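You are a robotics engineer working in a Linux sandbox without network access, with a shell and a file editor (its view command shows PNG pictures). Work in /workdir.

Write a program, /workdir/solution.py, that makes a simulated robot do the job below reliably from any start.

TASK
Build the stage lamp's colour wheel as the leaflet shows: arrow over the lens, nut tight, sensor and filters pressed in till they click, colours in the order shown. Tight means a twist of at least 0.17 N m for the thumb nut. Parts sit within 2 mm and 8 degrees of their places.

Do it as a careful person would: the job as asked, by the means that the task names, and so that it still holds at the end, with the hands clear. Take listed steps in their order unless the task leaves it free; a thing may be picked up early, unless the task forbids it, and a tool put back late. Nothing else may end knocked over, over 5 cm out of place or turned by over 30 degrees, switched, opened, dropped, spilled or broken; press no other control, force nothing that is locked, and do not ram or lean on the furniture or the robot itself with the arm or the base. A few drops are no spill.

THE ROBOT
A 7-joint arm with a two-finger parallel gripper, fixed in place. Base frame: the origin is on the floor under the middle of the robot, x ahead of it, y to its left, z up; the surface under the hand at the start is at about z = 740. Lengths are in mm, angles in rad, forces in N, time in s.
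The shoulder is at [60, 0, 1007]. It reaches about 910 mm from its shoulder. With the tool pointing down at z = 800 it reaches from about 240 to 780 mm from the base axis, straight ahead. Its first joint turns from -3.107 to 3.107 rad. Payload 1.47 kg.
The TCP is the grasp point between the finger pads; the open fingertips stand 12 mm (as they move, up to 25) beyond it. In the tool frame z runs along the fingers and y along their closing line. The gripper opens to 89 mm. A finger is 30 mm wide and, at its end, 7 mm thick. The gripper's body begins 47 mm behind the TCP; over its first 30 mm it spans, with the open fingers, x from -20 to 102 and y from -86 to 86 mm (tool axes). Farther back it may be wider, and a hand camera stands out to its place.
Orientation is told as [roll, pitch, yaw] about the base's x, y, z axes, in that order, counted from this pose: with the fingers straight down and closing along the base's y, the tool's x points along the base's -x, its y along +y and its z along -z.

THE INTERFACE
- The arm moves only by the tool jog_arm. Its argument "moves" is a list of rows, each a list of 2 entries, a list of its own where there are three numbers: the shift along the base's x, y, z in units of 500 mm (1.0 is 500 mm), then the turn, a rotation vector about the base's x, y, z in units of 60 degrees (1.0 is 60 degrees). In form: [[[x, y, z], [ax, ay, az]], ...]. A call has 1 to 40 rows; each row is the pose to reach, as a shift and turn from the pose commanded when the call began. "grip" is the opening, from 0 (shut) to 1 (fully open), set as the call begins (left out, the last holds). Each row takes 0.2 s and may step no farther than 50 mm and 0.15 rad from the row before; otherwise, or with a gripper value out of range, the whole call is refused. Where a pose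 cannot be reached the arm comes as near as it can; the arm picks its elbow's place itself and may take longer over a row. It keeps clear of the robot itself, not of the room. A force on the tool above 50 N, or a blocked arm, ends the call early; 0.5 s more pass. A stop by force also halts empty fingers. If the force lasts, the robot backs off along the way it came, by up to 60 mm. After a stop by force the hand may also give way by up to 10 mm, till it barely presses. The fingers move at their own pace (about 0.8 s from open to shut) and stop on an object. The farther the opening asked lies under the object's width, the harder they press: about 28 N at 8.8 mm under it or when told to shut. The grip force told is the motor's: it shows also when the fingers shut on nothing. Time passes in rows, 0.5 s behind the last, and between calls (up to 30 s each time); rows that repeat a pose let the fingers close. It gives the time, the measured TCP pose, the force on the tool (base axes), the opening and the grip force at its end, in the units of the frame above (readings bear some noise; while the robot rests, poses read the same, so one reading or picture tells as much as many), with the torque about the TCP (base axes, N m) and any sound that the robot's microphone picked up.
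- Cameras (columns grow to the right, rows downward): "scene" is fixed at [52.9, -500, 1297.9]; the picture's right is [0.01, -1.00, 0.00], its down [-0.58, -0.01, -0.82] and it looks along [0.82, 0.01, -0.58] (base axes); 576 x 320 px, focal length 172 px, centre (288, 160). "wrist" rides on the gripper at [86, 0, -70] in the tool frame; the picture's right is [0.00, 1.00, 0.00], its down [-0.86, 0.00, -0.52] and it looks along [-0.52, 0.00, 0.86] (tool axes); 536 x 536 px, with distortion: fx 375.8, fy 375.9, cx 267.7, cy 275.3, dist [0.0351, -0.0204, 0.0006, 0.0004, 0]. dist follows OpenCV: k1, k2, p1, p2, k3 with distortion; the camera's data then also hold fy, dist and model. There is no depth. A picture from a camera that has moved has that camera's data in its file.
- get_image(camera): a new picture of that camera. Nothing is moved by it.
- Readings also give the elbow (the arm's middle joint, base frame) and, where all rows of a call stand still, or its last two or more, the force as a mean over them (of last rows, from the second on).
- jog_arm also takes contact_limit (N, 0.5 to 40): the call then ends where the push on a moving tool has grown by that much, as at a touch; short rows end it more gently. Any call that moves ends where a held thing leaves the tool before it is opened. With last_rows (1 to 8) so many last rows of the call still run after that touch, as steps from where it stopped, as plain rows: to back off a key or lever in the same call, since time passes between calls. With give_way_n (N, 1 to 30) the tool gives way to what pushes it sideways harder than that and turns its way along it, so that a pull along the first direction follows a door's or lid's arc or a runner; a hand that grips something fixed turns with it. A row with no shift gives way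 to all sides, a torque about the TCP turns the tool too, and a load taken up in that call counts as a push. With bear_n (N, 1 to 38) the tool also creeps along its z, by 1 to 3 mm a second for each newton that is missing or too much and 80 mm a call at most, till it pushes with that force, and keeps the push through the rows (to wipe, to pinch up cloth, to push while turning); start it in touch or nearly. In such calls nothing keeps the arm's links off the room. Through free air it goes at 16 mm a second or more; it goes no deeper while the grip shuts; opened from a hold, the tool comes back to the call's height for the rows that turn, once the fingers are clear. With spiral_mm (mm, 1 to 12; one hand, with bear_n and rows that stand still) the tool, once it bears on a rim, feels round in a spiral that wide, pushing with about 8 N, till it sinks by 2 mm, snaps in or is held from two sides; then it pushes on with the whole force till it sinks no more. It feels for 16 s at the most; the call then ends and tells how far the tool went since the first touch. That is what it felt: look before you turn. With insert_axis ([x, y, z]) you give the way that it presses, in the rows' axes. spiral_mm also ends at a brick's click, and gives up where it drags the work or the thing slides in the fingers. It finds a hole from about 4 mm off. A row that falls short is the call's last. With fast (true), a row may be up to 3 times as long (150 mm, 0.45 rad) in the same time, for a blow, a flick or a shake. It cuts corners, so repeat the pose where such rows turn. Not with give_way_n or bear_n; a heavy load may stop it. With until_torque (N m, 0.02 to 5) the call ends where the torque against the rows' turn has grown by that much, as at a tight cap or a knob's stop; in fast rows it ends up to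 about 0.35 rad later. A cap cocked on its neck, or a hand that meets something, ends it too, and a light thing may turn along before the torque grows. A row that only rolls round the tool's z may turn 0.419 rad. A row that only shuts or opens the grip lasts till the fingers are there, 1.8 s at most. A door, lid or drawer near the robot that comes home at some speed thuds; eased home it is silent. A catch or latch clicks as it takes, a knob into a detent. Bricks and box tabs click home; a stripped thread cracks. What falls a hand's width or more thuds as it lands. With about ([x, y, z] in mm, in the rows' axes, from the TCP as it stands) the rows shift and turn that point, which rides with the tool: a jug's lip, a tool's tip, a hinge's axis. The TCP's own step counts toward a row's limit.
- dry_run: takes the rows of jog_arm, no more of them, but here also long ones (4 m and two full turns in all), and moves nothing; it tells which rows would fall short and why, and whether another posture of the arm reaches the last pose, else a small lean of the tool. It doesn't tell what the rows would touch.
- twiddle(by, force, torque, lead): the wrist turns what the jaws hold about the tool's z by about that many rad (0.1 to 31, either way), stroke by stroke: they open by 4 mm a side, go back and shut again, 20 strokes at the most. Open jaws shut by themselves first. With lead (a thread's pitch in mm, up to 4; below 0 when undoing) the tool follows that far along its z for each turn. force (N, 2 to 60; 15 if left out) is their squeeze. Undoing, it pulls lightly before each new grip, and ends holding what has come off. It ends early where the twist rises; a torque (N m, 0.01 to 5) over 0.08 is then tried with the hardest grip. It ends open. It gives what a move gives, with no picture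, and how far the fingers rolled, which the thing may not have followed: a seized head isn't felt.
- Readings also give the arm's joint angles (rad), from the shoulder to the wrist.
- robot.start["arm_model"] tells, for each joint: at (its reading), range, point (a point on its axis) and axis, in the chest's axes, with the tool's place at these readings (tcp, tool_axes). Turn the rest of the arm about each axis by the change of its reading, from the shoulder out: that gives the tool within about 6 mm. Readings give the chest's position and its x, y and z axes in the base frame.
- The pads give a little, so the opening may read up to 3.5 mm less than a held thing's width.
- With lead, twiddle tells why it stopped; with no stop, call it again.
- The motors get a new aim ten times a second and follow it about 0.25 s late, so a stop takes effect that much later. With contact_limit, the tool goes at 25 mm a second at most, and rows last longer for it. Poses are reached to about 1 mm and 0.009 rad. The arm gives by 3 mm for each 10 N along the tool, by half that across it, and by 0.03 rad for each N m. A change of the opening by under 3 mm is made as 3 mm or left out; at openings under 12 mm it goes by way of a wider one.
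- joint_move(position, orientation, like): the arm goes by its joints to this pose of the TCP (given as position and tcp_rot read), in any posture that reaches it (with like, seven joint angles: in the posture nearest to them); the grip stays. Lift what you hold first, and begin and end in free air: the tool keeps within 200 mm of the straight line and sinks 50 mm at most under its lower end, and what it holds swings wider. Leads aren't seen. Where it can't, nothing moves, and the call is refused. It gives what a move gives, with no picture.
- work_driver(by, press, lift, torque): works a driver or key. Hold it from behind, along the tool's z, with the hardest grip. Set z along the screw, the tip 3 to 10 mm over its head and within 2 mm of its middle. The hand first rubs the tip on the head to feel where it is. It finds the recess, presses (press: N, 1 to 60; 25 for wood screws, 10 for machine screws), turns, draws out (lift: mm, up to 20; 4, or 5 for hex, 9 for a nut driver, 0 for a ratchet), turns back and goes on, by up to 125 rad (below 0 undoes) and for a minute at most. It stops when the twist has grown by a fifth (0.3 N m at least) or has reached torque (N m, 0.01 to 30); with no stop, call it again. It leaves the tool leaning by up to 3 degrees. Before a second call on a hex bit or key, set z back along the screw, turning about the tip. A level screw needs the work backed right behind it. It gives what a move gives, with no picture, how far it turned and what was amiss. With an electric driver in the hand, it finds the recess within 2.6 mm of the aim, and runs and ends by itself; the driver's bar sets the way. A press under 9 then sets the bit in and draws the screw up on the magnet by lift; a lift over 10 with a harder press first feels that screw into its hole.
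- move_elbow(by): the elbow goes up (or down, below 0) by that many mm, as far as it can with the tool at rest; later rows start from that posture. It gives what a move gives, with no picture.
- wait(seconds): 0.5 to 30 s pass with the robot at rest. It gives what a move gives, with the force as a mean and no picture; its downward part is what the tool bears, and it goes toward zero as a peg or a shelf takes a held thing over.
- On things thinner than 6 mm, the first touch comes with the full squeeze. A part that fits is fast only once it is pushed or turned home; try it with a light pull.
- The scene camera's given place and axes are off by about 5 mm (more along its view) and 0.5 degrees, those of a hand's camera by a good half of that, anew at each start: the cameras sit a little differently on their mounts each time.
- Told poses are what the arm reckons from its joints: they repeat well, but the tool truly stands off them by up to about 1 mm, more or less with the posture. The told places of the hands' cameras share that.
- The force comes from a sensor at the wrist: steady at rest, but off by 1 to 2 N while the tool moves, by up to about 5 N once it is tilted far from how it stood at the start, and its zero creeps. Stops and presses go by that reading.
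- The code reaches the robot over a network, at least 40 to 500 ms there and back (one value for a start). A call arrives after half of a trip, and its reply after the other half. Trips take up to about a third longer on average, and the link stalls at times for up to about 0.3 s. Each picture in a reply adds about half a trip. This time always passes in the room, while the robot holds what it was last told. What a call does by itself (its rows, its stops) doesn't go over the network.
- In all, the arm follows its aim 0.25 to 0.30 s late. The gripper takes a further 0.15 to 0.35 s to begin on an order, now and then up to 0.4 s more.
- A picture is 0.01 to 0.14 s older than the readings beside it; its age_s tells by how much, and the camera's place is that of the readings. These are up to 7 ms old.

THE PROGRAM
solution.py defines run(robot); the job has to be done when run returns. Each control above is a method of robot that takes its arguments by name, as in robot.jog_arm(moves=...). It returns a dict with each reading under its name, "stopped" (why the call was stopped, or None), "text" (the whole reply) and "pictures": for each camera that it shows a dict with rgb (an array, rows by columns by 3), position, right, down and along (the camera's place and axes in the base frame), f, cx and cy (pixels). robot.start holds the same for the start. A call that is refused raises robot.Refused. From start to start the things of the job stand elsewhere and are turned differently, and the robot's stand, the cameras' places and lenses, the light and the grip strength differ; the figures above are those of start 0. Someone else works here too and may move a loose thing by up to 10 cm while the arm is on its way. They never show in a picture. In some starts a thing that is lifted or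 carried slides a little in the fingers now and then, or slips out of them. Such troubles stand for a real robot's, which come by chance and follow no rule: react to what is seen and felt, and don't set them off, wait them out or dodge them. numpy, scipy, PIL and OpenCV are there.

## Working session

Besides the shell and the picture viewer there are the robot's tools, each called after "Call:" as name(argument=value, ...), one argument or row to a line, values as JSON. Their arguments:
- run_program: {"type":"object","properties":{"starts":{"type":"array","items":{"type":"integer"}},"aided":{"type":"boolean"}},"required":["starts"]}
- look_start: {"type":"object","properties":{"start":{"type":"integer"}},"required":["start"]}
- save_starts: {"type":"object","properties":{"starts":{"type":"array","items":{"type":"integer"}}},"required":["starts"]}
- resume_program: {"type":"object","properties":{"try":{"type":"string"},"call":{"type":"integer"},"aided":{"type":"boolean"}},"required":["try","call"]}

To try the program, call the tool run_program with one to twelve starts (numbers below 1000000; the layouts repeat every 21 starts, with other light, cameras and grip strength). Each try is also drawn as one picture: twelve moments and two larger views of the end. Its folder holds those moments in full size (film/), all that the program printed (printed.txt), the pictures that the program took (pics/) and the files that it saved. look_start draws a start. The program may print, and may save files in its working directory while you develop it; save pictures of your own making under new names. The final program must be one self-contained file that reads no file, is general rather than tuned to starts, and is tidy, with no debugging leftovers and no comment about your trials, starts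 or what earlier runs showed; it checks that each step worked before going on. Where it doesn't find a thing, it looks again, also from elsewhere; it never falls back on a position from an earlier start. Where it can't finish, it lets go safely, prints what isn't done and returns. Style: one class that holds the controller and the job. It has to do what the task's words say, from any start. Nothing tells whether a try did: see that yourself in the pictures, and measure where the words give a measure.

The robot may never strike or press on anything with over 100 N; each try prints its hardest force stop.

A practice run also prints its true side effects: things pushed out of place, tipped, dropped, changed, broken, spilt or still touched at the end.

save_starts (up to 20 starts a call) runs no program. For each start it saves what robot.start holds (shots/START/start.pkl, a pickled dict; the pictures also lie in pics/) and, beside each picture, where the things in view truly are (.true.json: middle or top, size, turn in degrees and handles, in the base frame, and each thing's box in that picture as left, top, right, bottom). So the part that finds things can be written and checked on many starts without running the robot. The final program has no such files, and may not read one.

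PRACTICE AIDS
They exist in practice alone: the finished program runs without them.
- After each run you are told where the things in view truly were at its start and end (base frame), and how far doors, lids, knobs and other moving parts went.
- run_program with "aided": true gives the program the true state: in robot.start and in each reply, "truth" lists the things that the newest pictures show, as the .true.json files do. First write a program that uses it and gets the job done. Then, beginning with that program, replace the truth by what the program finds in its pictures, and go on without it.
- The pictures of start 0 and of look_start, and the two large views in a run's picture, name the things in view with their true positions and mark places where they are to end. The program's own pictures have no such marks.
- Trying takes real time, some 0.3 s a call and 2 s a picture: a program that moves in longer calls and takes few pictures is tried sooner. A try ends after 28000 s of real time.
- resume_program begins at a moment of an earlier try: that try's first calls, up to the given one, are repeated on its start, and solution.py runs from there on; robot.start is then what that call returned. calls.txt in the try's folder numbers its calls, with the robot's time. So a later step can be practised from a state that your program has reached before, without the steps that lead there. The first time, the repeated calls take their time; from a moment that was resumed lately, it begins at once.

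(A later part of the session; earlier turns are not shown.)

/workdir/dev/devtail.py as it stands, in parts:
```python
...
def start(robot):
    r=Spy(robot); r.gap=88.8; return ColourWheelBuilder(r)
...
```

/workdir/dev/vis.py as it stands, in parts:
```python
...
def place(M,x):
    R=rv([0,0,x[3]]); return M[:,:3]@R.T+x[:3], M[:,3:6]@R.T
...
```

```bash
cd /workdir && cat mk.sh && cat src/a_head.py && cat src/c_arm.py
```

```text
#!/bin/bash
# mk.sh            -> final program ; mk.sh exp.py -> with logging and the given run()
cd /workdir; cat src/*.py > solution.py
if [ -n "$1" ]; then cat dev/devtail.py "$1" >> solution.py; fi
python3 -m py_compile solution.py && rm -rf __pycache__
"""Builds the stage lamp's colour wheel in the leaflet's order.

Lens barrel, sensor, disc, collar, thumb nut, then the eight filters. All parts are found with
the wrist camera. A pose on the table is (x, y, z of the underside, yaw). The plate's own frame
has its origin under the motor shaft, x towards the sensor socket and y towards the lens ring;
the disc's frame has its y along the arrow. Units are mm, rad and N.
"""
from types import SimpleNamespace

import cv2
import numpy as np
from scipy import fft
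from scipy.spatial.transform import Rotation

PI = np.pi
UP = np.array([0.0, 0.0, 1.0])
TOOL_DOWN = np.diag([-1.0, 1.0, -1.0])


# ---------------------------------------------------------------- geometry

def turn(vector):
    return cv2.Rodrigues(np.asarray(vector, float))[0]


def turn_of(matrix):
    return Rotation.from_matrix(matrix).as_rotvec()


def wrap(angle):
    return (angle + PI) % (2 * PI) - PI


def heading(angle):
    return np.array([np.cos(angle), np.sin(angle), 0.0])


def tool(yaw, lean=0.0):
    """Tool axes with the camera towards yaw + pi; a lean swings the fingertips to that side."""
    return turn(UP * yaw) @ turn([0, lean, 0]) @ TOOL_DOWN


def tip_length(gap):
    """How far the fingertips stand beyond the TCP at this opening."""
    return np.sqrt(49.0 ** 2 - (gap / 2 - 11) ** 2) - 23.9


def carry(points, pose):
    """Points of a part's own frame in the base frame."""
    return np.asarray(points, float) @ turn(UP * pose[3]).T + pose[:3]


# ---------------------------------------------------------------- the parts' shapes
# An outline has one row per edge point: place, outward normal, and +1 / -1 where the outside
# is known to be lighter / darker than the inside (0: either).

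def circle(radius, z, x=0.0, y=0.0, sign=0, step=2.0):
    a = np.linspace(0, 2 * PI, max(12, int(2 * PI * radius / step)), endpoint=False)
    c, s, one = np.cos(a), np.sin(a), np.ones(len(a))
    return np.c_[x + radius * c, y + radius * s, z * one, c, s, 0 * one, sign * one]


def polygon(corners, z, sign=0, step=2.0, inset=2.0):
    rows = []
    for a, b in zip(np.array(corners, float), np.roll(corners, -1, axis=0)):
        length = np.linalg.norm(b - a)
        along = (b - a) / length
        for d in np.linspace(inset, length - inset, max(2, int(length / step))):
            rows.append([*(a + d * along), z, along[1], -along[0], 0, sign])
    return np.array(rows)


def box(x0, x1, y0, y1, z, **options):
    return polygon([(x1, y0), (x1, y1), (x0, y1), (x0, y0)], z, **options)


PLATE_TOP, RING_TOP, SOCKET_TOP, FLANGE_TOP, SHAFT_TOP = 5.0, 15.0, 17.5, 52.5, 92.0
LENS_Y, SOCKET_X = 52.0, 92.0
DISC_TOP, HUB_TOP, HOLE_CIRCLE = 4.0, 18.0, 52.0
SENSOR_LENGTH = 53.0

# Clockwise from the arrow as the leaflet shows it from above, and the leaflet's order of fitting.
WHEEL = ["red", "orange", "yellow", "green", "teal", "blue", "purple", "pink"]
FITTING_ORDER = ["green", "yellow", "orange", "red", "pink", "purple", "blue", "teal"]
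HUES = dict(red=0, orange=29, yellow=49, green=131, teal=183, blue=219, purple=265, pink=330)
HOLES = {name: HOLE_CIRCLE * heading(PI / 2 - (k + 1) * 2 * PI / 9) for k, name in enumerate(WHEEL)}

# Radius, bore radius and height of the round parts.
ROUND = dict(barrel=(16.8, 12.8, 30.0), collar=(13.9, 5.0, 9.0), nut=(11.7, 3.0, 15.0),
             filter=(14.5, 11.0, 14.0))

RING = np.vstack([circle(21.55, RING_TOP, 0, LENS_Y, -1), circle(17.5, RING_TOP, 0, LENS_Y, 1)])
SOCKET = box(SOCKET_X - 10.5, SOCKET_X + 10.5, -13.5, 13.5, SOCKET_TOP, sign=-1)
MOTOR = box(-20.8, 20.8, -20.8, 20.8, 44.0, sign=-1, inset=3)
PLATE_RIM = box(-85, 112, -60, 80, PLATE_TOP, sign=1, step=5)
OUTLINES = {name: np.vstack([circle(r, h, step=1.5), circle(bore, h, step=1.0)])
            for name, (r, bore, h) in ROUND.items()}
OUTLINES["plate"] = np.vstack([RING, SOCKET, MOTOR, PLATE_RIM])
OUTLINES["disc"] = np.vstack(
    [circle(70.8, DISC_TOP, step=4), circle(8.2, DISC_TOP, 0, HOLE_CIRCLE)]
    + [circle(12.5, DISC_TOP, x, y, step=3) for x, y, _ in HOLES.values()]
    + [polygon([(0, 39), (-6.5, 28), (6.5, 28)], DISC_TOP, sign=1, step=1),
       circle(4.3, HUB_TOP, sign=1, step=1), circle(2.75, HUB_TOP, 0, -10.5, sign=1, step=1)])
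OUTLINES["sensor"] = np.vstack([box(-26.5, -6.5, -9.9, 9.9, 14.0), box(-6.5, 26.3, -9, 9, 13.0)])

CAMERA_PLACE = np.array([86.2, 0.0, -69.4])
CAMERA_AXES = np.array([[0.0, -0.8559, -0.5172], [1.0, 0.0, 0.0], [0.0, -0.5172, 0.8559]])
LEAFLET_HALF, LEAFLET_HEIGHT, LEAFLET_LEAN = 210.0, 270.0, 0.5


# Width between the fingers, and height of the fingertips over the part's underside.
GRIPS = dict(barrel=(34.0, 16.0), collar=(28.0, 2.0), nut=(24.0, 6.0), filter=(29.0, 6.0),
             disc=(32.0, DISC_TOP + 2.5), sensor=(18.0, 2.5), upright=(18.0, 34.0))


def hand_points(gap):
    """Points on the fingers, the gripper's body, the camera and the wrist, in the tool frame."""
    tip, half = tip_length(gap), gap / 2
    fingers = [(half, tip), (half + 7.5, tip), (half + 11, tip - 12), (half + 12, tip - 27),
               (half + 14, tip - 42), (half + 30, tip - 55), (half + 42, tip - 62)]
    points = [(x, side * y, z) for x in (-15, -7.5, 0, 7.5, 15) for side in (-1, 1) for y, z in fingers]
    points += [(x, y, z) for w, z in ((20, -47), (30, -90)) for x in (-w, 0, w) for y in range(-56, 57, 14)]
    points += [(x, y, z) for x, z in ((72, -47), (88, -54), (103, -63), (115, -90), (55, -90))
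               for y in (-24, -12, 0, 12, 24)]
    points += [(50 * np.cos(a), 50 * np.sin(a), z) for a in np.arange(12) * PI / 6 for z in range(-290, -120, 40)]
    return np.array(points, float)


MOTOR_BODY = np.vstack([box(-22, 22, -22, 22, z, inset=0, step=30) for z in (PLATE_TOP, 44.0)])
SURVEY = [(azimuth, 520, 335, 0.6) for azimuth in (-0.55, -0.07, 0.41, 0.89)]


# ---------------------------------------------------------------- the controller and the job

class ColourWheelBuilder:
    """Drives the arm, keeps track of the parts and builds the wheel."""

    def __init__(self, robot):
        self.robot = robot
        self.model = robot.start["arm_model"]
        self.chest = np.array(robot.start["chest position"], float)
        self.shoulder = self.chest + self.model["point"][0]
        self.heard = ""
        self.note(robot.start)
        self.aim = (self.place, self.axes)
        self.mount = np.zeros(6)
        self.table = 740.0
        self.bare = self.leaflet = None
        self.parts = {}
        self.fitted = []
        self.held = None

    # ------------------------------------------------------------ the arm's model

    def azimuth(self, place):
        return np.arctan2(place[1] - self.shoulder[1], place[0] - self.shoulder[0])

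    def radius(self, place):
        return np.hypot(*(place[:2] - self.shoulder[:2]))

    def polar(self, azimuth, radius, height):
        return np.r_[self.shoulder[:2], self.table + height] + radius * heading(azimuth)

    def split(self, place, axes):
        """The tool's yaw, unwound as the last joint's range needs it, and its swing from upright."""
        swing = np.cross(-UP, axes[:, 2])
        size = np.linalg.norm(swing)
        swing *= np.arctan2(size, -axes[2, 2]) / max(size, 1e-12)
        level = turn(-swing) @ axes @ TOOL_DOWN
        azimuth = self.azimuth(place)
        return azimuth + (np.arctan2(level[1, 0], level[0, 0]) - azimuth) % (2 * PI), swing

    def forward(self, joints):
        """The tool's place and axes at these joint angles, with each joint's point and axis."""
        model, axes, origin, points, lines = self.model, np.eye(3), self.chest, [], []
        for point, line, change in zip(np.array(model["point"]), np.array(model["axis"]), joints - model["at"]):
            points.append(origin + axes @ point)
            lines.append(axes @ line)
            axes = axes @ turn(line * change)
            origin = points[-1] - axes @ point
        return origin + axes @ model["tcp"], axes @ np.array(model["tool_axes"]).T, np.array(points), np.array(lines)

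    def posture(self, place, axes):
        """Elbow-up joint angles for a pose, or None unless they are well inside the arm's ranges."""
        yaw, swing = self.split(place, axes)
        azimuth, free = self.azimuth(place), [0, 1, 3, 4, 5, 6]
        outward = swing @ heading(azimuth - PI / 2)
        joints = np.array([azimuth, 0.5, 0, 1.7, 0, 0.9 - 1.3 * outward, PI + azimuth - yaw])
        for _ in range(40):
            at, at_axes, points, lines = self.forward(joints)
            error = np.r_[(place - at) / 300, cv2.Rodrigues(axes @ at_axes.T)[0].ravel()]
            if np.abs(error).max() < 2e-3:
                inside = 0.66 < joints[3] < 2.95 and abs(joints[4]) < 1.3 and abs(joints[6]) < 2.62
                return joints if inside and abs(joints[1]) < 1.9 and joints[5] > -1.5 else None
            slopes = np.vstack([np.cross(lines, at - points).T / 300, lines.T])[:, free]
            change = np.linalg.solve(slopes.T @ slopes + 1e-3 * np.eye(6), slopes.T @ error)
            joints[free] += change * min(1.0, 0.4 / np.abs(change).max())
        return None

    def reaches(self, *poses):
        return all(self.posture(*pose) is not None for pose in poses)

    def clearance(self, points, without=None):
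        """The least distance of these points from the known things on the table."""
        posts, gaps = [], []
        for name, pose in self.parts.items():
            if name == without or name in self.fitted or (self.held and name == self.held.name):
                continue
            if name == "plate":
                local = (points - pose[:3]) @ turn(UP * pose[3])
                gaps.append(np.max([np.abs(local[:, 0] - 13.5) - 99, np.abs(local[:, 1] - 10) - 70,
                                    local[:, 2] - PLATE_TOP], axis=0).min())
                own = [(0, 0, 6, SHAFT_TOP), (0, 0, 29, FLANGE_TOP), (0, LENS_Y, 22, 36), (SOCKET_X, 0, 17, 18)]
                own += [(SOCKET_X, 0, 11, 59)] * ("sensor" in self.fitted)
                own += [(0, 0, 71, FLANGE_TOP + 14), (0, 0, 16, SHAFT_TOP)] * ("disc" in self.fitted)
            elif name == "disc":
                own = [(0, 0, 71, DISC_TOP), (0, 0, 16, HUB_TOP)]
            elif name == "sensor":
                own = [(x, 0, 13, 14) for x in (-18, 0, 18)]
            else:
                own = [(0, 0, *ROUND[shape_of(name)][::2])]
            posts += [(*carry([x, y, top], pose), radius) for x, y, radius, top in own]
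        for x, y, top, radius in posts:
            gaps.append(np.maximum(np.hypot(points[:, 0] - x, points[:, 1] - y) - radius, points[:, 2] - top).min())
        if self.leaflet:
            middle, normal, half = self.leaflet
            offset, height = points[:, :2] - middle, points[:, 2] - self.table
            gaps.append(np.max([height * np.sin(LEAFLET_LEAN) - offset @ normal * np.cos(LEAFLET_LEAN),
                                np.abs(offset @ [-normal[1], normal[0]]) - half,
                                height - LEAFLET_HEIGHT], axis=0).min() - 5)
        return min(gaps, default=100.0)

    def hand_clearance(self, place, axes, gap, without=None):
        return self.clearance(hand_points(gap) @ axes.T + place, without)

    # ------------------------------------------------------------ moving

    def note(self, reply):
        self.reply = reply
        self.place = np.array(reply["position"], float)
        self.axes = Rotation.from_euler("xyz", reply["tcp_rot"]).as_matrix() @ TOOL_DOWN
        self.joints = np.array(reply["joint angles"], float)
        self.force = np.array(reply["contact_force"], float)
        self.gap = reply["finger_gap"]

    def between(self, start, end, step):
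        """Poses on the straight way from start to end, the end included."""
        (yaw, swing), (end_yaw, end_swing) = self.split(*start), self.split(*end)
        angle = abs(end_yaw - yaw) + np.linalg.norm(end_swing - swing)
        count = int(np.ceil(max(np.linalg.norm(end[0] - start[0]) / step, angle / 0.135, 1)))
        return [(start[0] + (end[0] - start[0]) * t,
                 turn(swing + (end_swing - swing) * t) @ tool(yaw + (end_yaw - yaw) * t))
                for t in np.arange(1, count + 1) / count]

    def move(self, place, axes=None, step=45.0, **options):
        """Goes straight to a pose; tells whether it got there."""
        poses = self.between(self.aim, (np.array(place, float), self.aim[1] if axes is None else axes), step)
        for first in range(0, len(poses), 20):
            part, (origin, origin_axes) = poses[first:first + 20], self.aim
            rows = [[((p - origin) / 500).tolist(), (turn_of(a @ origin_axes.T) * 3 / PI).tolist()] for p, a in part]
            self.note(self.robot.jog_arm(moves=rows, **options))
            place, axes = part[-1]
            if self.reply["stopped"]:
                way = place - origin
                place = origin + way * np.clip((self.place - origin) @ way / max(way @ way, 1e-9), 0, 1)
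            off, twist = self.place - place, turn_of(self.axes @ axes.T)
            self.aim = (place + off * (np.abs(off) > 1.0), self.axes if np.abs(twist).max() > 0.012 else axes)
            if self.reply["stopped"] or np.abs(off).max() > 12 or np.abs(twist).max() > 0.08:
                return False
        return True

    def settle(self, place):
        """Brings the TCP as near to a place as the arm's steps allow."""
        for _ in range(3):
            off = place - self.place
            if np.abs(off[:2]).max() < 0.55:
                break
            self.move(self.aim[0] + off * (np.abs(off) > 0.5))
            self.aim = (np.array(place, float), self.aim[1])

    def rise(self, height):
        return self.move(self.aim[0] + UP * height)

    def set_gap(self, gap):
        self.note(self.robot.jog_arm(moves=[[[0, 0, 0], [0, 0, 0]]], grip=float(np.clip((gap + 0.4) / 88.8, 0, 1))))

    def bear(self, force, seconds, **options):
        """Pushes down with a force, and leaves the tool pressing."""
        self.note(self.robot.jog_arm(moves=[[[0, 0, 0], [0, 0, 0]]] * int(seconds / 0.2), bear_n=force, **options))
        self.aim = (self.place - UP * 0.43 * max(self.force[2], 0), self.aim[1])

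    def swing_to(self, place, axes):
        """Goes to a pose high over the table by the joints, into the elbow-up posture."""
        joints = self.posture(place, axes)
        self.note(self.robot.joint_move(
            position=place.tolist(), orientation=Rotation.from_matrix(axes @ TOOL_DOWN).as_euler("xyz").tolist(),
            like=joints.tolist()))
        self.aim = (self.place, self.axes)

    def travel(self, place, axes, gap=None):
        """Goes to a pose over the things on the table: up, across and down."""
        body = hand_points(max(self.gap, gap or 0))
        if self.held:
            body = np.vstack([body, self.held.hull @ self.held.axes.T + self.held.origin])
        start = self.aim
        for level in np.arange(min(start[0][2], place[2]), self.table + 330, 12.0):
            ends = [(np.r_[p[:2], max(p[2], level)], a) for p, a in (start, (place, axes))]
            way = [body @ a.T + p for p, a in self.between(*ends, 15.0)]
            if self.clearance(np.vstack(way)) > 14 and np.vstack(way)[:, 2].min() > self.table + 14:
                break
        if ends[0][0][2] > start[0][2] + 1:
            self.move(*ends[0])
        options = {} if gap is None else dict(grip=float(np.clip((gap + 0.4) / 88.8, 0, 1)))
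        arrived = self.move(*ends[1], **options)
        if arrived and ends[1][0][2] > place[2] + 1:
            arrived = self.move(place, axes)
        return arrived
```

```bash
cd /workdir && cat src/b_vision.py && cat src/d_see.py && cat src/z_run.py && cat dev/devtail.py && cat dev/e1.py
```

```text
# ---------------------------------------------------------------- pictures

def make_view(picture, mount, gap):
    """A wrist picture with its camera's place, corrected by the mount's error."""
    u, _, v = np.linalg.svd(np.array([picture[k] for k in ("right", "down", "along")], float).T)
    view = SimpleNamespace(
        rgb=picture["rgb"], told_place=np.array(picture["position"], float), told_axes=u @ v,
        focal=np.array([picture["f"], picture.get("fy", picture["f"])]), gap=gap,
        middle=np.array([picture["cx"], picture["cy"]]),
        lens=np.array(picture.get("dist", np.zeros(5)), float))
    view.smooth = cv2.GaussianBlur(view.rgb.astype(np.float32), (0, 0), 0.7)
    set_mount(view, mount)
    mask_fingers(view)
    view.table = table_colour(view)
    return view


def set_mount(view, mount):
    """The mount's error is a shift (mm) and a turn (mrad) in the camera's axes."""
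    view.place = view.told_place + view.told_axes @ mount[:3]
    view.axes = view.told_axes @ turn(mount[3:] / 1000)


def tool_frame(view):
    """The tool's place and axes when the picture was taken."""
    axes = view.told_axes @ CAMERA_AXES.T
    return view.told_place - axes @ CAMERA_PLACE, axes


def project(view, points):
    c = (np.asarray(points, float) - view.place) @ view.axes
    depth = np.maximum(c[..., 2], 1e-3)
    x, y, k = c[..., 0] / depth, c[..., 1] / depth, view.lens
    r = np.minimum(x * x + y * y, 2.0)
    gain = 1 + r * (k[0] + r * (k[1] + r * k[4]))
    return view.middle + view.focal * np.stack(
        [x * gain + 2 * k[2] * x * y + k[3] * (r + 2 * x * x),
         y * gain + 2 * k[3] * x * y + k[2] * (r + 2 * y * y)], axis=-1)


def silhouette(view, points):
    mask = np.zeros(view.rgb.shape[:2], np.uint8)
    pixels = np.clip(project(view, points), -4000, 4000).astype(np.int32)
    return cv2.fillConvexPoly(mask, cv2.convexHull(pixels), 1)


def mask_fingers(view, margin=1.0):
    """Notes which pixels show the scene rather than the fingers."""
    place, axes = tool_frame(view)
    view.clear = np.ones(view.rgb.shape[:2], np.uint8)
    section = [(-margin, margin), (7.5 + margin, margin), (11 + margin, -12), (14 + margin, -42),
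               (45, -52), (-margin, -65)]
    for side in (-1, 1):
        corners = [[x, side * (view.gap / 2 + y), tip_length(view.gap) + z]
                   for x in (-15 - margin, 15 + margin) for y, z in section]
        view.clear &= 1 - silhouette(view, np.array(corners) @ axes.T + place)
    view.clear[:3], view.clear[-3:], view.clear[:, :3], view.clear[:, -3:] = 0, 0, 0, 0


def sample(view, points, image=None):
    """What the picture shows at these points of the room."""
    pixels = project(view, points).astype(np.float32)
    flat = pixels.reshape(-1, pixels.shape[-2], 2)
    image = view.smooth if image is None else image
    values = cv2.remap(image, flat[..., 0], flat[..., 1], cv2.INTER_LINEAR)
    return values.reshape(pixels.shape[:-1] + image.shape[2:])


def grid(centre, z, size, step):
    """A level square of size by size points; rows run along y and columns along x."""
    ticks = (np.arange(size) - size // 2) * step
    x, y = np.meshgrid(centre[0] + ticks, centre[1] + ticks)
    return np.dstack([x, y, np.full_like(x, z)])


def edge_field(view, points):
    """Edge directions on a grid, as complex numbers of doubled angle and length up to one."""
    image = np.sqrt(sample(view, points) + 10)
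    gx, gy = (cv2.Sobel(image, cv2.CV_32F, *order) / 8 for order in ((1, 0), (0, 1)))
    field = ((gx + 1j * gy) ** 2).mean(axis=2)
    clear = cv2.erode(sample(view, points, view.clear), np.ones((3, 3), np.uint8))
    return field / (np.abs(field) + 0.12 ** 2) * clear


def match_outline(view, outline, base, centre, size, step, yaws=(0.0,), count=1):
    """The best poses of an outline standing at height base, each with a score up to one."""
    levels = np.round(outline[:, 2] / 6)
    spectra = {k: fft.fft2(edge_field(view, grid(centre, base + outline[levels == k, 2].mean(),
                                                 size, step))) for k in set(levels)}
    best, best_yaw = np.full((size, size), -1.0), np.zeros((size, size))
    for yaw in yaws:
        spin = np.exp(1j * yaw)
        cells = (outline[:, 0] + 1j * outline[:, 1]) * spin / step
        rows, columns = np.rint(cells.imag).astype(int), np.rint(cells.real).astype(int)
        normals = ((outline[:, 3] + 1j * outline[:, 4]) * spin) ** 2
        total = 0
        for k, spectrum in spectra.items():
            stamp = np.zeros((size, size), np.complex64)
            np.add.at(stamp, (rows[levels == k], columns[levels == k]), normals[levels == k])
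            total = total + spectrum * np.conj(fft.fft2(stamp))
        score = fft.ifft2(total).real / len(outline)
        best_yaw[score > best] = yaw
        best = np.maximum(best, score)
    found = []
    for _ in range(count):
        row, column = np.unravel_index(best.argmax(), best.shape)
        x, y = np.asarray(centre[:2]) + (np.array([column, row]) - size // 2) * step
        found.append((best[row, column], np.array([x, y, base, best_yaw[row, column]])))
        cv2.circle(best, (int(column), int(row)), int(12 / step), -1.0, -1)
    return found


def find_edges(view, points, normals, tangents, signs, reach):
    """For each edge point: the nearest strong edge in the picture, its normal, and if it was seen."""
    pixels = project(view, points)
    along = project(view, points + 0.1 * tangents) - pixels
    across = along[:, ::-1] * [1, -1] / (np.linalg.norm(along, axis=1, keepdims=True) + 1e-9)
    across *= np.sign(((project(view, points + 0.1 * normals) - pixels) * across).sum(1))[:, None]
    offsets = np.arange(-reach - 1, reach + 1.01, 0.5)
    line = (pixels[:, None] + offsets[:, None] * across[:, None]).astype(np.float32)
    profile = cv2.remap(view.smooth, line[..., 0], line[..., 1], cv2.INTER_CUBIC)
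    clear = cv2.remap(view.clear, line[..., 0], line[..., 1], cv2.INTER_NEAREST)
    slope, offsets = profile[:, 2:] - profile[:, :-2], offsets[1:-1]
    strength = np.where(signs[:, None] == 0, np.sqrt((slope ** 2).mean(2)), slope.mean(2) * signs[:, None])
    inner = strength[:, 1:-1]
    peaks = (inner >= strength[:, 2:]) & (inner > strength[:, :-2]) & (clear[:, 2:-2] > 0)
    merit = np.where(peaks, inner * np.exp(-0.5 * (offsets[1:-1] / reach) ** 2), 0)
    row, k = np.arange(len(points)), merit.argmax(1) + 1
    a, b, c = strength[row, k - 1], strength[row, k], strength[row, k + 1]
    shift = offsets[k] + 0.25 * (a - c) / np.minimum(a - 2 * b + c, -1e-6)
    visible = clear[:, clear.shape[1] // 2] > 0
    return pixels + shift[:, None] * across, across, visible & (merit.max(1) > 2.5), visible


def solve(misfit, start, prior, spread, scale):
    """Robust least squares; the unknowns are drawn to a prior with the given spreads."""
    values = np.array(start, float)
    for _ in range(3):
        errors = misfit(values)
        weights = 1 / np.sqrt(1 + (errors / scale) ** 2)
        slopes = np.array([(misfit(values + d) - errors) * 1e4 for d in np.eye(len(values)) * 1e-4]).T
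        values -= np.linalg.lstsq(np.vstack([slopes * weights[:, None], np.diag(1 / spread)]),
                                  np.r_[errors * weights, (values - prior) / spread], rcond=None)[0]
    return values


def fit_outline(view, outline, frame, start, spread, reaches=(6, 4, 2.5, 2), solids=()):
    """Fits the unknowns of frame(unknowns) -> (origin, axes) so that the outline lies on the edges.

    Solids are point sets in the part's frame that hide what lies behind and below them.
    Gives the unknowns, the share of visible edge points that agree, and the edges that were used.
    """
    values = prior = np.array(start, float)
    for reach in reaches:
        origin, axes = frame(values)
        points, normals = outline[:, :3] @ axes.T + origin, outline[:, 3:6] @ axes.T
        tangents = np.cross(UP, outline[:, 3:6]) @ axes.T
        edges, across, seen, visible = find_edges(view, points, normals, tangents, outline[:, 6], reach)
        for solid in solids:
            behind = sample(view, points, silhouette(view, solid[:, :3] @ axes.T + origin)) > 0
            visible &= ~(behind & (outline[:, 2] < solid[:, 2].max() - 1))
        seen &= visible
        used = SimpleNamespace(points=outline[seen, :3], edges=edges[seen], across=across[seen])
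        if seen.sum() < 12:
            return values, 0.0, used
        values = solve(lambda v: edge_misfit(view, used, *frame(v)), values, prior, np.array(spread), reach / 4)
    agree = (np.abs(edge_misfit(view, used, *frame(values))) < 1.0).sum()
    return values, agree / max(visible.sum(), 0.35 * len(outline)), used


def edge_misfit(view, used, origin, axes):
    return ((project(view, used.points @ axes.T + origin) - used.edges) * used.across).sum(1)


def level_frame(pose):
    return pose[:3], turn(UP * pose[3])


# ---------------------------------------------------------------- colours

def table_colour(view):
    """The commonest near-grey of middle brightness."""
    pixels = view.smooth[::4, ::4][view.clear[::4, ::4] > 0]
    grey = pixels[(np.ptp(pixels, axis=1) < 0.3 * pixels.max(1)) & (pixels.min(1) > 35) & (pixels.min(1) < 185)]
    return np.median(grey if len(grey) else pixels, axis=0)


def tint(colours):
    """Hue (degrees), saturation and brightness of colours that are given relative to the table's."""
    hsv = cv2.cvtColor(np.asarray(colours, np.float32).reshape(-1, 1, 3), cv2.COLOR_RGB2HSV)
    return np.moveaxis(hsv.reshape(np.shape(colours)), -1, 0)


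def ring_colours(view, pose, radii, height):
    """The visible colours on circles about a pose, relative to the table's."""
    points = np.vstack([circle(r, height, step=1.5)[:, :3] for r in radii]) + pose[:3]
    colours = sample(view, points)[sample(view, points, view.clear) > 0]
    return colours / view.table if len(colours) else np.ones((1, 3))


def table_like(colours):
    """Which of these relative colours could be the table's, in light or in shade."""
    _, saturation, brightness = tint(colours)
    return (saturation < 0.17) & (brightness > 0.5) & (brightness < 1.55)


def filter_name(colour):
    hue, saturation, _ = tint(colour)
    name = min(HUES, key=lambda n: abs((hue - HUES[n] + 180) % 360 - 180))
    return "pink" if name == "red" and saturation < 0.36 else name


def round_part_name(view, kind, pose):
    """The part's name if the colours at this pose are those of its kind, else None."""
    radius, bore, height = ROUND[kind]
    rim = np.median(ring_colours(view, pose, [(radius + bore) / 2], height), axis=0)
    hue, saturation, brightness = tint(rim)
    inside = tint(np.median(ring_colours(view, pose, [0.3 * bore, 0.5 * bore], height), axis=0))[2]
    if kind == "filter":
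        return filter_name(rim) if saturation > 0.14 and brightness > 0.9 and inside > 0.25 else None
    fits = dict(barrel=saturation < 0.2 and brightness > 1.1,
                collar=saturation < 0.45 and brightness < 1.05 and inside < 0.5 * brightness,
                nut=20 < hue < 60 and saturation > 0.18 and inside < 0.5 * brightness)
    return kind if fits[kind] else None


def shape_of(name):
    return "filter" if name in WHEEL else name


def detect(view, shape, base, centre, span):
    """Parts of one shape that stand at height base within a square: (score, name, pose) each."""
    step = {"plate": 2.5, "disc": 2.0, "sensor": 1.5}.get(shape, 1.0)
    size = fft.next_fast_len(int(span / step))
    outline, found = OUTLINES[shape], []
    if shape in ROUND:
        for score, pose in match_outline(view, outline, base, centre, size, step, count=14):
            name = score > 0.66 and round_part_name(view, shape, pose)
            if name:
                found.append((score, name, pose))
    elif shape == "sensor":
        yaws = np.radians(np.arange(0, 360, 6))
        for score, pose in match_outline(view, outline, base, centre, size, step, yaws, count=8):
            for pose[3] in (pose[3], pose[3] + PI):
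                plug, board = (tint(sample(view, carry(grid((x, 0), 13, 5, 2.5), pose)).mean((0, 1)) / view.table)
                               for x in (-17, 6))
                if score > 0.55 and 115 < board[0] < 170 and board[1] > 0.15 and plug[2] < 0.8 * board[2]:
                    found.append((score, shape, pose.copy()))
    else:
        yaws = np.radians(np.arange(0, 360, 3 if shape == "plate" else 4))
        score, pose = match_outline(view, outline, base, centre, size, step, yaws)[0]
        if score > 0.42:
            found.append((score, shape, pose))
    return found


def arrow_yaw(view, pose):
    """The disc's yaw, of the nine that fit its holes, at which the arrow's place is the darkest."""
    yaws = pose[3] + np.arange(9) * 2 * PI / 9
    spots = [carry(grid((0, 31.5), DISC_TOP, 3, 1.5), np.r_[pose[:3], yaw]) for yaw in yaws]
    light = np.array([sample(view, s).mean() if sample(view, s, view.clear).all() else np.nan for s in spots])
    if np.isnan(light).all() or np.nanmin(light) > 0.65 * np.nanmedian(light):
        return None
    return yaws[np.nanargmin(light)]


MAP_CENTRE, MAP_SIZE, MAP_STEP = (550.0, 100.0), 360, 4.0


def map_table(views, z):
    """Where the table is bare, and the leaflet's lower edge as (middle, normal, half length)."""
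    points = grid(MAP_CENTRE, z, MAP_SIZE, MAP_STEP)
    bare, border = np.zeros((2, MAP_SIZE, MAP_SIZE), bool)
    for view in views:
        colours, clear = sample(view, points) / view.table, sample(view, points, view.clear) > 0
        _, saturation, brightness = tint(colours)
        grey = table_like(colours) & clear
        white = ((saturation < 0.17) & (brightness > 1.45) & clear).astype(np.uint8)
        white = cv2.morphologyEx(cv2.morphologyEx(white, cv2.MORPH_CLOSE, np.ones((2, 2))),
                                 cv2.MORPH_OPEN, np.ones((5, 5)))
        bare |= cv2.morphologyEx((grey & (white == 0)).astype(np.uint8), cv2.MORPH_OPEN, np.ones((3, 3))) > 0
        border |= (white > 0) & (cv2.erode(white, np.ones((3, 3))) == 0) & (cv2.erode(
            clear.astype(np.uint8), np.ones((5, 5))) > 0)
    spots, best = points[border][:, :2], (0, None, None)
    for angle in np.radians(np.arange(-50, 50, 1.0)):
        depths = spots @ heading(angle)[:2]
        counts, bins = np.histogram(depths, np.arange(300, 1300, 3.0))
        counts = np.convolve(counts, [1, 1, 1], "same")
        best = max(best, (counts.max(), angle, bins[counts.argmax()] + 1.5), key=lambda b: b[0])
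    count, angle, depth = best
    if count < 40:
        return bare, None
    normal, side = heading(angle)[:2], heading(angle + PI / 2)[:2]
    along = spots[np.abs(spots @ normal - depth) < 6] @ side
    middles = np.arange(along.min(), along.max() + 1, 2.0)
    votes = (np.abs(along - middles[:, None]) < LEAFLET_HALF + 3).sum(1)
    middles = middles[votes >= votes.max() - 2]
    return bare, (normal * (depth - 4) + side * middles.mean(), normal, LEAFLET_HALF + np.ptp(middles) / 2)

    # ------------------------------------------------------------ finding things

    def look(self):
        return make_view(self.robot.get_image(camera="wrist")["pictures"]["wrist"], self.mount, self.gap)

    def take_in(self, views, shapes=OUTLINES):
        """Notes the loose parts that these views show; a place can hold one part only."""
        found = []
        for view in views:
            distance = (self.table - view.place[2]) / view.axes[2, 2]
            for shape in shapes:
                found += [(*f, view) for f in detect(view, shape, self.table, view.place + view.axes[:, 2] * distance,
                                                     1.75 * distance)]
        taken = {}
        for score, name, pose, view in sorted(found, key=lambda f: -f[0]):
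            if name in taken or name in self.fitted or any(
                    np.linalg.norm(pose[:2] - other[:2]) < {"plate": 55, "disc": 60}.get(n, 22) for n, other in taken.items()):
                continue
            if name == "disc":
                pose[3] = arrow_yaw(view, pose) or pose[3]
            taken[name] = pose
        self.parts.update(taken)
        return taken

    def survey_views(self, stations):
        views = []
        for azimuth, radius, height, lean in sorted(stations, reverse=bool(self.azimuth(self.place) > 0.2)):
            place, axes = self.polar(azimuth, radius, height), tool(azimuth + PI, lean)
            if self.place[2] > self.table + 230 and not views:
                self.swing_to(place, axes)
            else:
                self.travel(place, axes, gap=89)
            views.append(self.look())
        return views

    def calibrate(self):
        """Finds how the camera sits on its mount from views of the plate taken from all round."""
        centre = carry([20, 10, 0], self.parts["plate"])
        views = []
        for yaw, ahead, aside, height in ((2.2, 15, 35, 150), (0.75, 30, -40, 200), (-0.75, 0, -35, 135),
                                          (-2.2, 25, 40, 185)):
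            axes = tool(self.azimuth(centre) + PI + yaw)
            self.travel(centre + UP * height - axes @ [ahead, aside, 0], axes)
            views.append(self.look())
        poses, outline = [], np.vstack([RING, SOCKET, MOTOR])
        for view in views:
            hits = detect(view, "plate", self.table, centre, 480)
            if not hits:
                return False
            pose, share, view.used = fit_outline(view, outline, level_frame, hits[0][2], [20, 20, 8, 0.3],
                                                 (8, 6, 4, 3), [MOTOR_BODY])
            poses.append(pose)

        def misfit(values):
            for view in views:
                set_mount(view, values[4:])
            return np.concatenate([edge_misfit(view, view.used, *level_frame(values)) for view in views])

        values = prior = np.r_[np.mean(poses, axis=0)[:2], self.table, poses[0][3], np.zeros(6)]
        spread = np.array([20, 20, 0.01, 0.3, 1, 1, 2, 1.5, 1.5, 1.5])
        for scale in (3.0, 1.0, 0.5):
            values = solve(misfit, values, prior, spread, scale)
            misfit(values)
            shares = []
            for view in views:
                _, share, view.used = fit_outline(view, outline, level_frame, values[:4], np.full(4, 1e-6),
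                                                  (2 + scale,), [MOTOR_BODY])
                shares.append(share)
        values = solve(misfit, values, prior, spread, 0.5)
        if min(shares) < 0.55:
            return False
        self.parts["plate"], self.mount = values[:4], values[4:]
        return True

    def free_spots(self, radius, near):
        """Places within easy reach with bare table all round, the nearest to a place first."""
        points = grid(MAP_CENTRE, self.table, MAP_SIZE, MAP_STEP)
        room = cv2.distanceTransform(self.bare.astype(np.uint8), cv2.DIST_L2, 5) * MAP_STEP
        spots = [p for p in points[::5, ::5][room[::5, ::5] > radius]
                 if 400 < self.radius(p) < 620 and -0.8 < self.azimuth(p) < 1.1]
        for spot in sorted(spots, key=lambda p: np.linalg.norm(p[:2] - near[:2])):
            footprint = np.vstack([circle(r, 0, step=8)[:, :3] for r in np.linspace(0, radius, 5)]) + spot
            if self.clearance(footprint) > 0:
                yield spot

    def feel_table(self):
        """Touches a bare place to learn the table's height."""
        spot = next(self.free_spots(45, self.parts["plate"]), None)
        if spot is None:
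            return
        self.travel(spot + UP * 45, tool(self.azimuth(spot) + PI), gap=30)
        if not self.move(spot + UP * 10, step=2, contact_limit=2):
            height = self.place[2] - tip_length(self.gap)
            if abs(height - self.table) < 12:
                self.table = height
                for pose in self.parts.values():
                    pose[2] = height
        self.rise(25)

    def prepare(self):
        views = self.survey_views(SURVEY)
        self.take_in(views)
        self.bare, self.leaflet = map_table(views, self.table)
        self.feel_table()
        self.set_gap(89)
        if not self.calibrate():
            raise RuntimeError("the camera could not be checked against the plate")
        for view in views:
            set_mount(view, self.mount)
            mask_fingers(view)
        plate = self.parts["plate"]
        self.take_in(views)
        self.parts["plate"] = plate
        self.bare, self.leaflet = map_table(views, self.table)


def run(robot):
    ColourWheelBuilder(robot).build()


# ======================= development only =======================
import pickle, time, os
np.set_printoptions(precision=2, suppress=True, linewidth=200)
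NAMES={'lens barrel':'barrel','clamp collar':'collar','thumb nut':'nut','motor plate':'plate','wheel disc':'disc','wheel sensor':'sensor'}
class Spy:
    def __init__(s,r,n=0): s.r=r; s.n=n; s.start=r.start; s.T={}; s.t=0; s.log=open('log.txt','w')
    def __getattr__(s,k):
        f=getattr(s.r,k)
        def g(**kw):
            o=f(**kw); s.n+=1
            for x in o.get('truth') or []: s.T[NAMES.get(x['name'],x['name'].split()[0])]=x
            if k=='get_image':
                pickle.dump(dict(pic=o['pictures'][kw['camera']],gap=s.gap,truth=o.get('truth')),open('v%03d.pkl'%s.n,'wb')); print('#%d image'%s.n,file=s.log)
            elif k!='dry_run':
                s.t=o['clock']; s.gap=o['finger_gap']
                known={'stopped','text','clock','position','tcp_rot','contact_force','mean force','moment','finger_gap','grasp_force','joint angles','elbow',"joints allow a turn about the tool's z of",'chest position','chest axes','truth','pictures'}
                extra={a:b for a,b in o.items() if a not in known}
                lines=[l for l in o['text'].split('\n') if l.split(':')[0] not in known and l.split(':')[0] not in extra and l!=o['stopped']]
                opt={a:(round(b,2) if isinstance(b,float) else b) for a,b in kw.items() if a not in('moves','position','orientation','like')}
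                print('#%d %.0fs %s%s %s p%s r%s F%s gap %s/%s q%s %s %s %s'%(s.n,s.t,k[:5],len(kw.get('moves',[])) or '',opt or '',o['position'],o['tcp_rot'],o['contact_force'],o['finger_gap'],o['grasp_force'],np.round(o['joint angles'],1),(o['stopped'] or '')[:130],extra or '',lines or ''),file=s.log)
            s.log.flush()
            return o
        return g
def say(b,*a):
    print('#%d %.0fs'%(b.robot.n,b.robot.t),*a,file=b.robot.log); b.robot.log.flush()
def save(b,tag):
    pickle.dump(({k:v for k,v in b.__dict__.items() if k not in('robot','reply')},b.robot.n),open(f'state_{tag}.pkl','wb')); say(b,'STATE',tag)
def restore(robot,path):
    st,n=pickle.load(open(path,'rb')); b=ColourWheelBuilder.__new__(ColourWheelBuilder); b.__dict__.update(st); b.robot=Spy(robot,n); b.robot.gap=b.gap; return b
def start(robot):
    r=Spy(robot); r.gap=88.8; return ColourWheelBuilder(r)
def trace(*names):
    for name in names:
        def mk(f,name):
            def g(self,*a,**k):
                say(self,'>',name,*[x for x in a if isinstance(x,(str,int,float))]); r=f(self,*a,**k)
                say(self,'<',name,r if not isinstance(r,(SimpleNamespace,dict,list)) else (list(r) if isinstance(r,dict) else '..')); return r
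            return g
        setattr(ColourWheelBuilder,name,mk(getattr(ColourWheelBuilder,name),name))
trace('calibrate','feel_table','take_in')
def run(robot):
    b=start(robot); b.prepare(); say(b,b.table,b.mount,b.leaflet)
    for n,p in b.parts.items():
        q=carry([13.7,10.2,0],p) if n=='plate' else p
        say(b,n,p,q[:2]-b.robot.T[n]['centre'][:2],np.degrees(wrap(p[3]-np.radians(b.robot.T[n]['yaw']))) if n in('plate','disc','sensor') else '')
    save(b,'prep')
```

```bash
cd /workdir && python3 - <<'E'
p='src/c_arm.py'; s=open(p).read()
s=s.replace("for level in np.arange(min(start[0][2], place[2]), self.table + 330, 12.0):","for level in np.arange(min(start[0][2], place[2], self.table + 320), self.table + 330, 12.0):")
open(p,'w').write(s)
E
./mk.sh dev/e1.py; cat shots/2/*.true.json | head -c 1500; ls shots/2 shots/2/pics 2>/dev/null
```

```text
shots/2:
pics
start.pkl

shots/2/pics:
000_scene.json
000_scene.png
000_scene.true.json
000_wrist.json
000_wrist.png
000_wrist.true.jsoncat: 'shots/2/*.true.json': No such file or directory
```

Call:
run_program(
  starts=[2],
  aided=true,
)

```text
start 2: the program ran to its end; ended at 42 s after 21 calls; force stops 0; side effects: none; picture: runs/009_start2/film.png
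truly, at the start (base frame, mm): motor plate middle [583.0, 84.0, 786.0], turned -96.0 degrees; lens barrel middle [407.0, 80.0, 755.0], turned 65.0 degrees; wheel disc middle [680.0, 340.0, 749.0], turned -90.0 degrees; clamp collar middle [564.0, -275.0, 744.0], turned -106.0 degrees; wheel sensor middle [679.0, -94.0, 747.0], turned 92.0 degrees; thumb nut middle [521.0, 460.0, 747.0], turned 98.0 degrees; red filter middle [690.0, -219.0, 747.0], turned 84.0 degrees; orange filter middle [520.0, 379.0, 747.0], turned -58.0 degrees; yellow filter middle [526.0, -148.0, 747.0], turned -27.0 degrees; green filter middle [507.0, 322.0, 747.0], turned -10.0 degrees; teal filter middle [467.0, 495.0, 747.0], turned -96.0 degrees; blue filter middle [700.0, -17.0, 747.0], turned 162.0 degrees; purple filter middle [722.0, 186.0, 747.0], turned -158.0 degrees; pink filter middle [510.0, 238.0, 747.0], turned -6.0 degrees
truly, at the end (base frame, mm): motor plate middle [583.0, 84.0, 786.0], turned -96.0 degrees; lens barrel middle [407.0, 80.0, 755.0], turned 65.0 degrees; wheel disc middle [680.0, 340.0, 749.0], turned -90.0 degrees; wheel sensor middle [679.0, -94.0, 747.0], turned 92.0 degrees; thumb nut middle [521.0, 460.0, 747.0], turned 98.0 degrees; orange filter middle [520.0, 379.0, 747.0], turned -58.0 degrees; green filter middle [507.0, 322.0, 747.0], turned -10.0 degrees; teal filter middle [467.0, 495.0, 747.0], turned -96.0 degrees; blue filter middle [700.0, -17.0, 747.0], turned 162.0 degrees; purple filter middle [722.0, 186.0, 747.0], turned -158.0 degrees; pink filter middle [510.0, 238.0, 747.0], turned -6.0 degrees; leaflet middle [863.0, 72.0, 873.0], turned -90.0 degrees
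```

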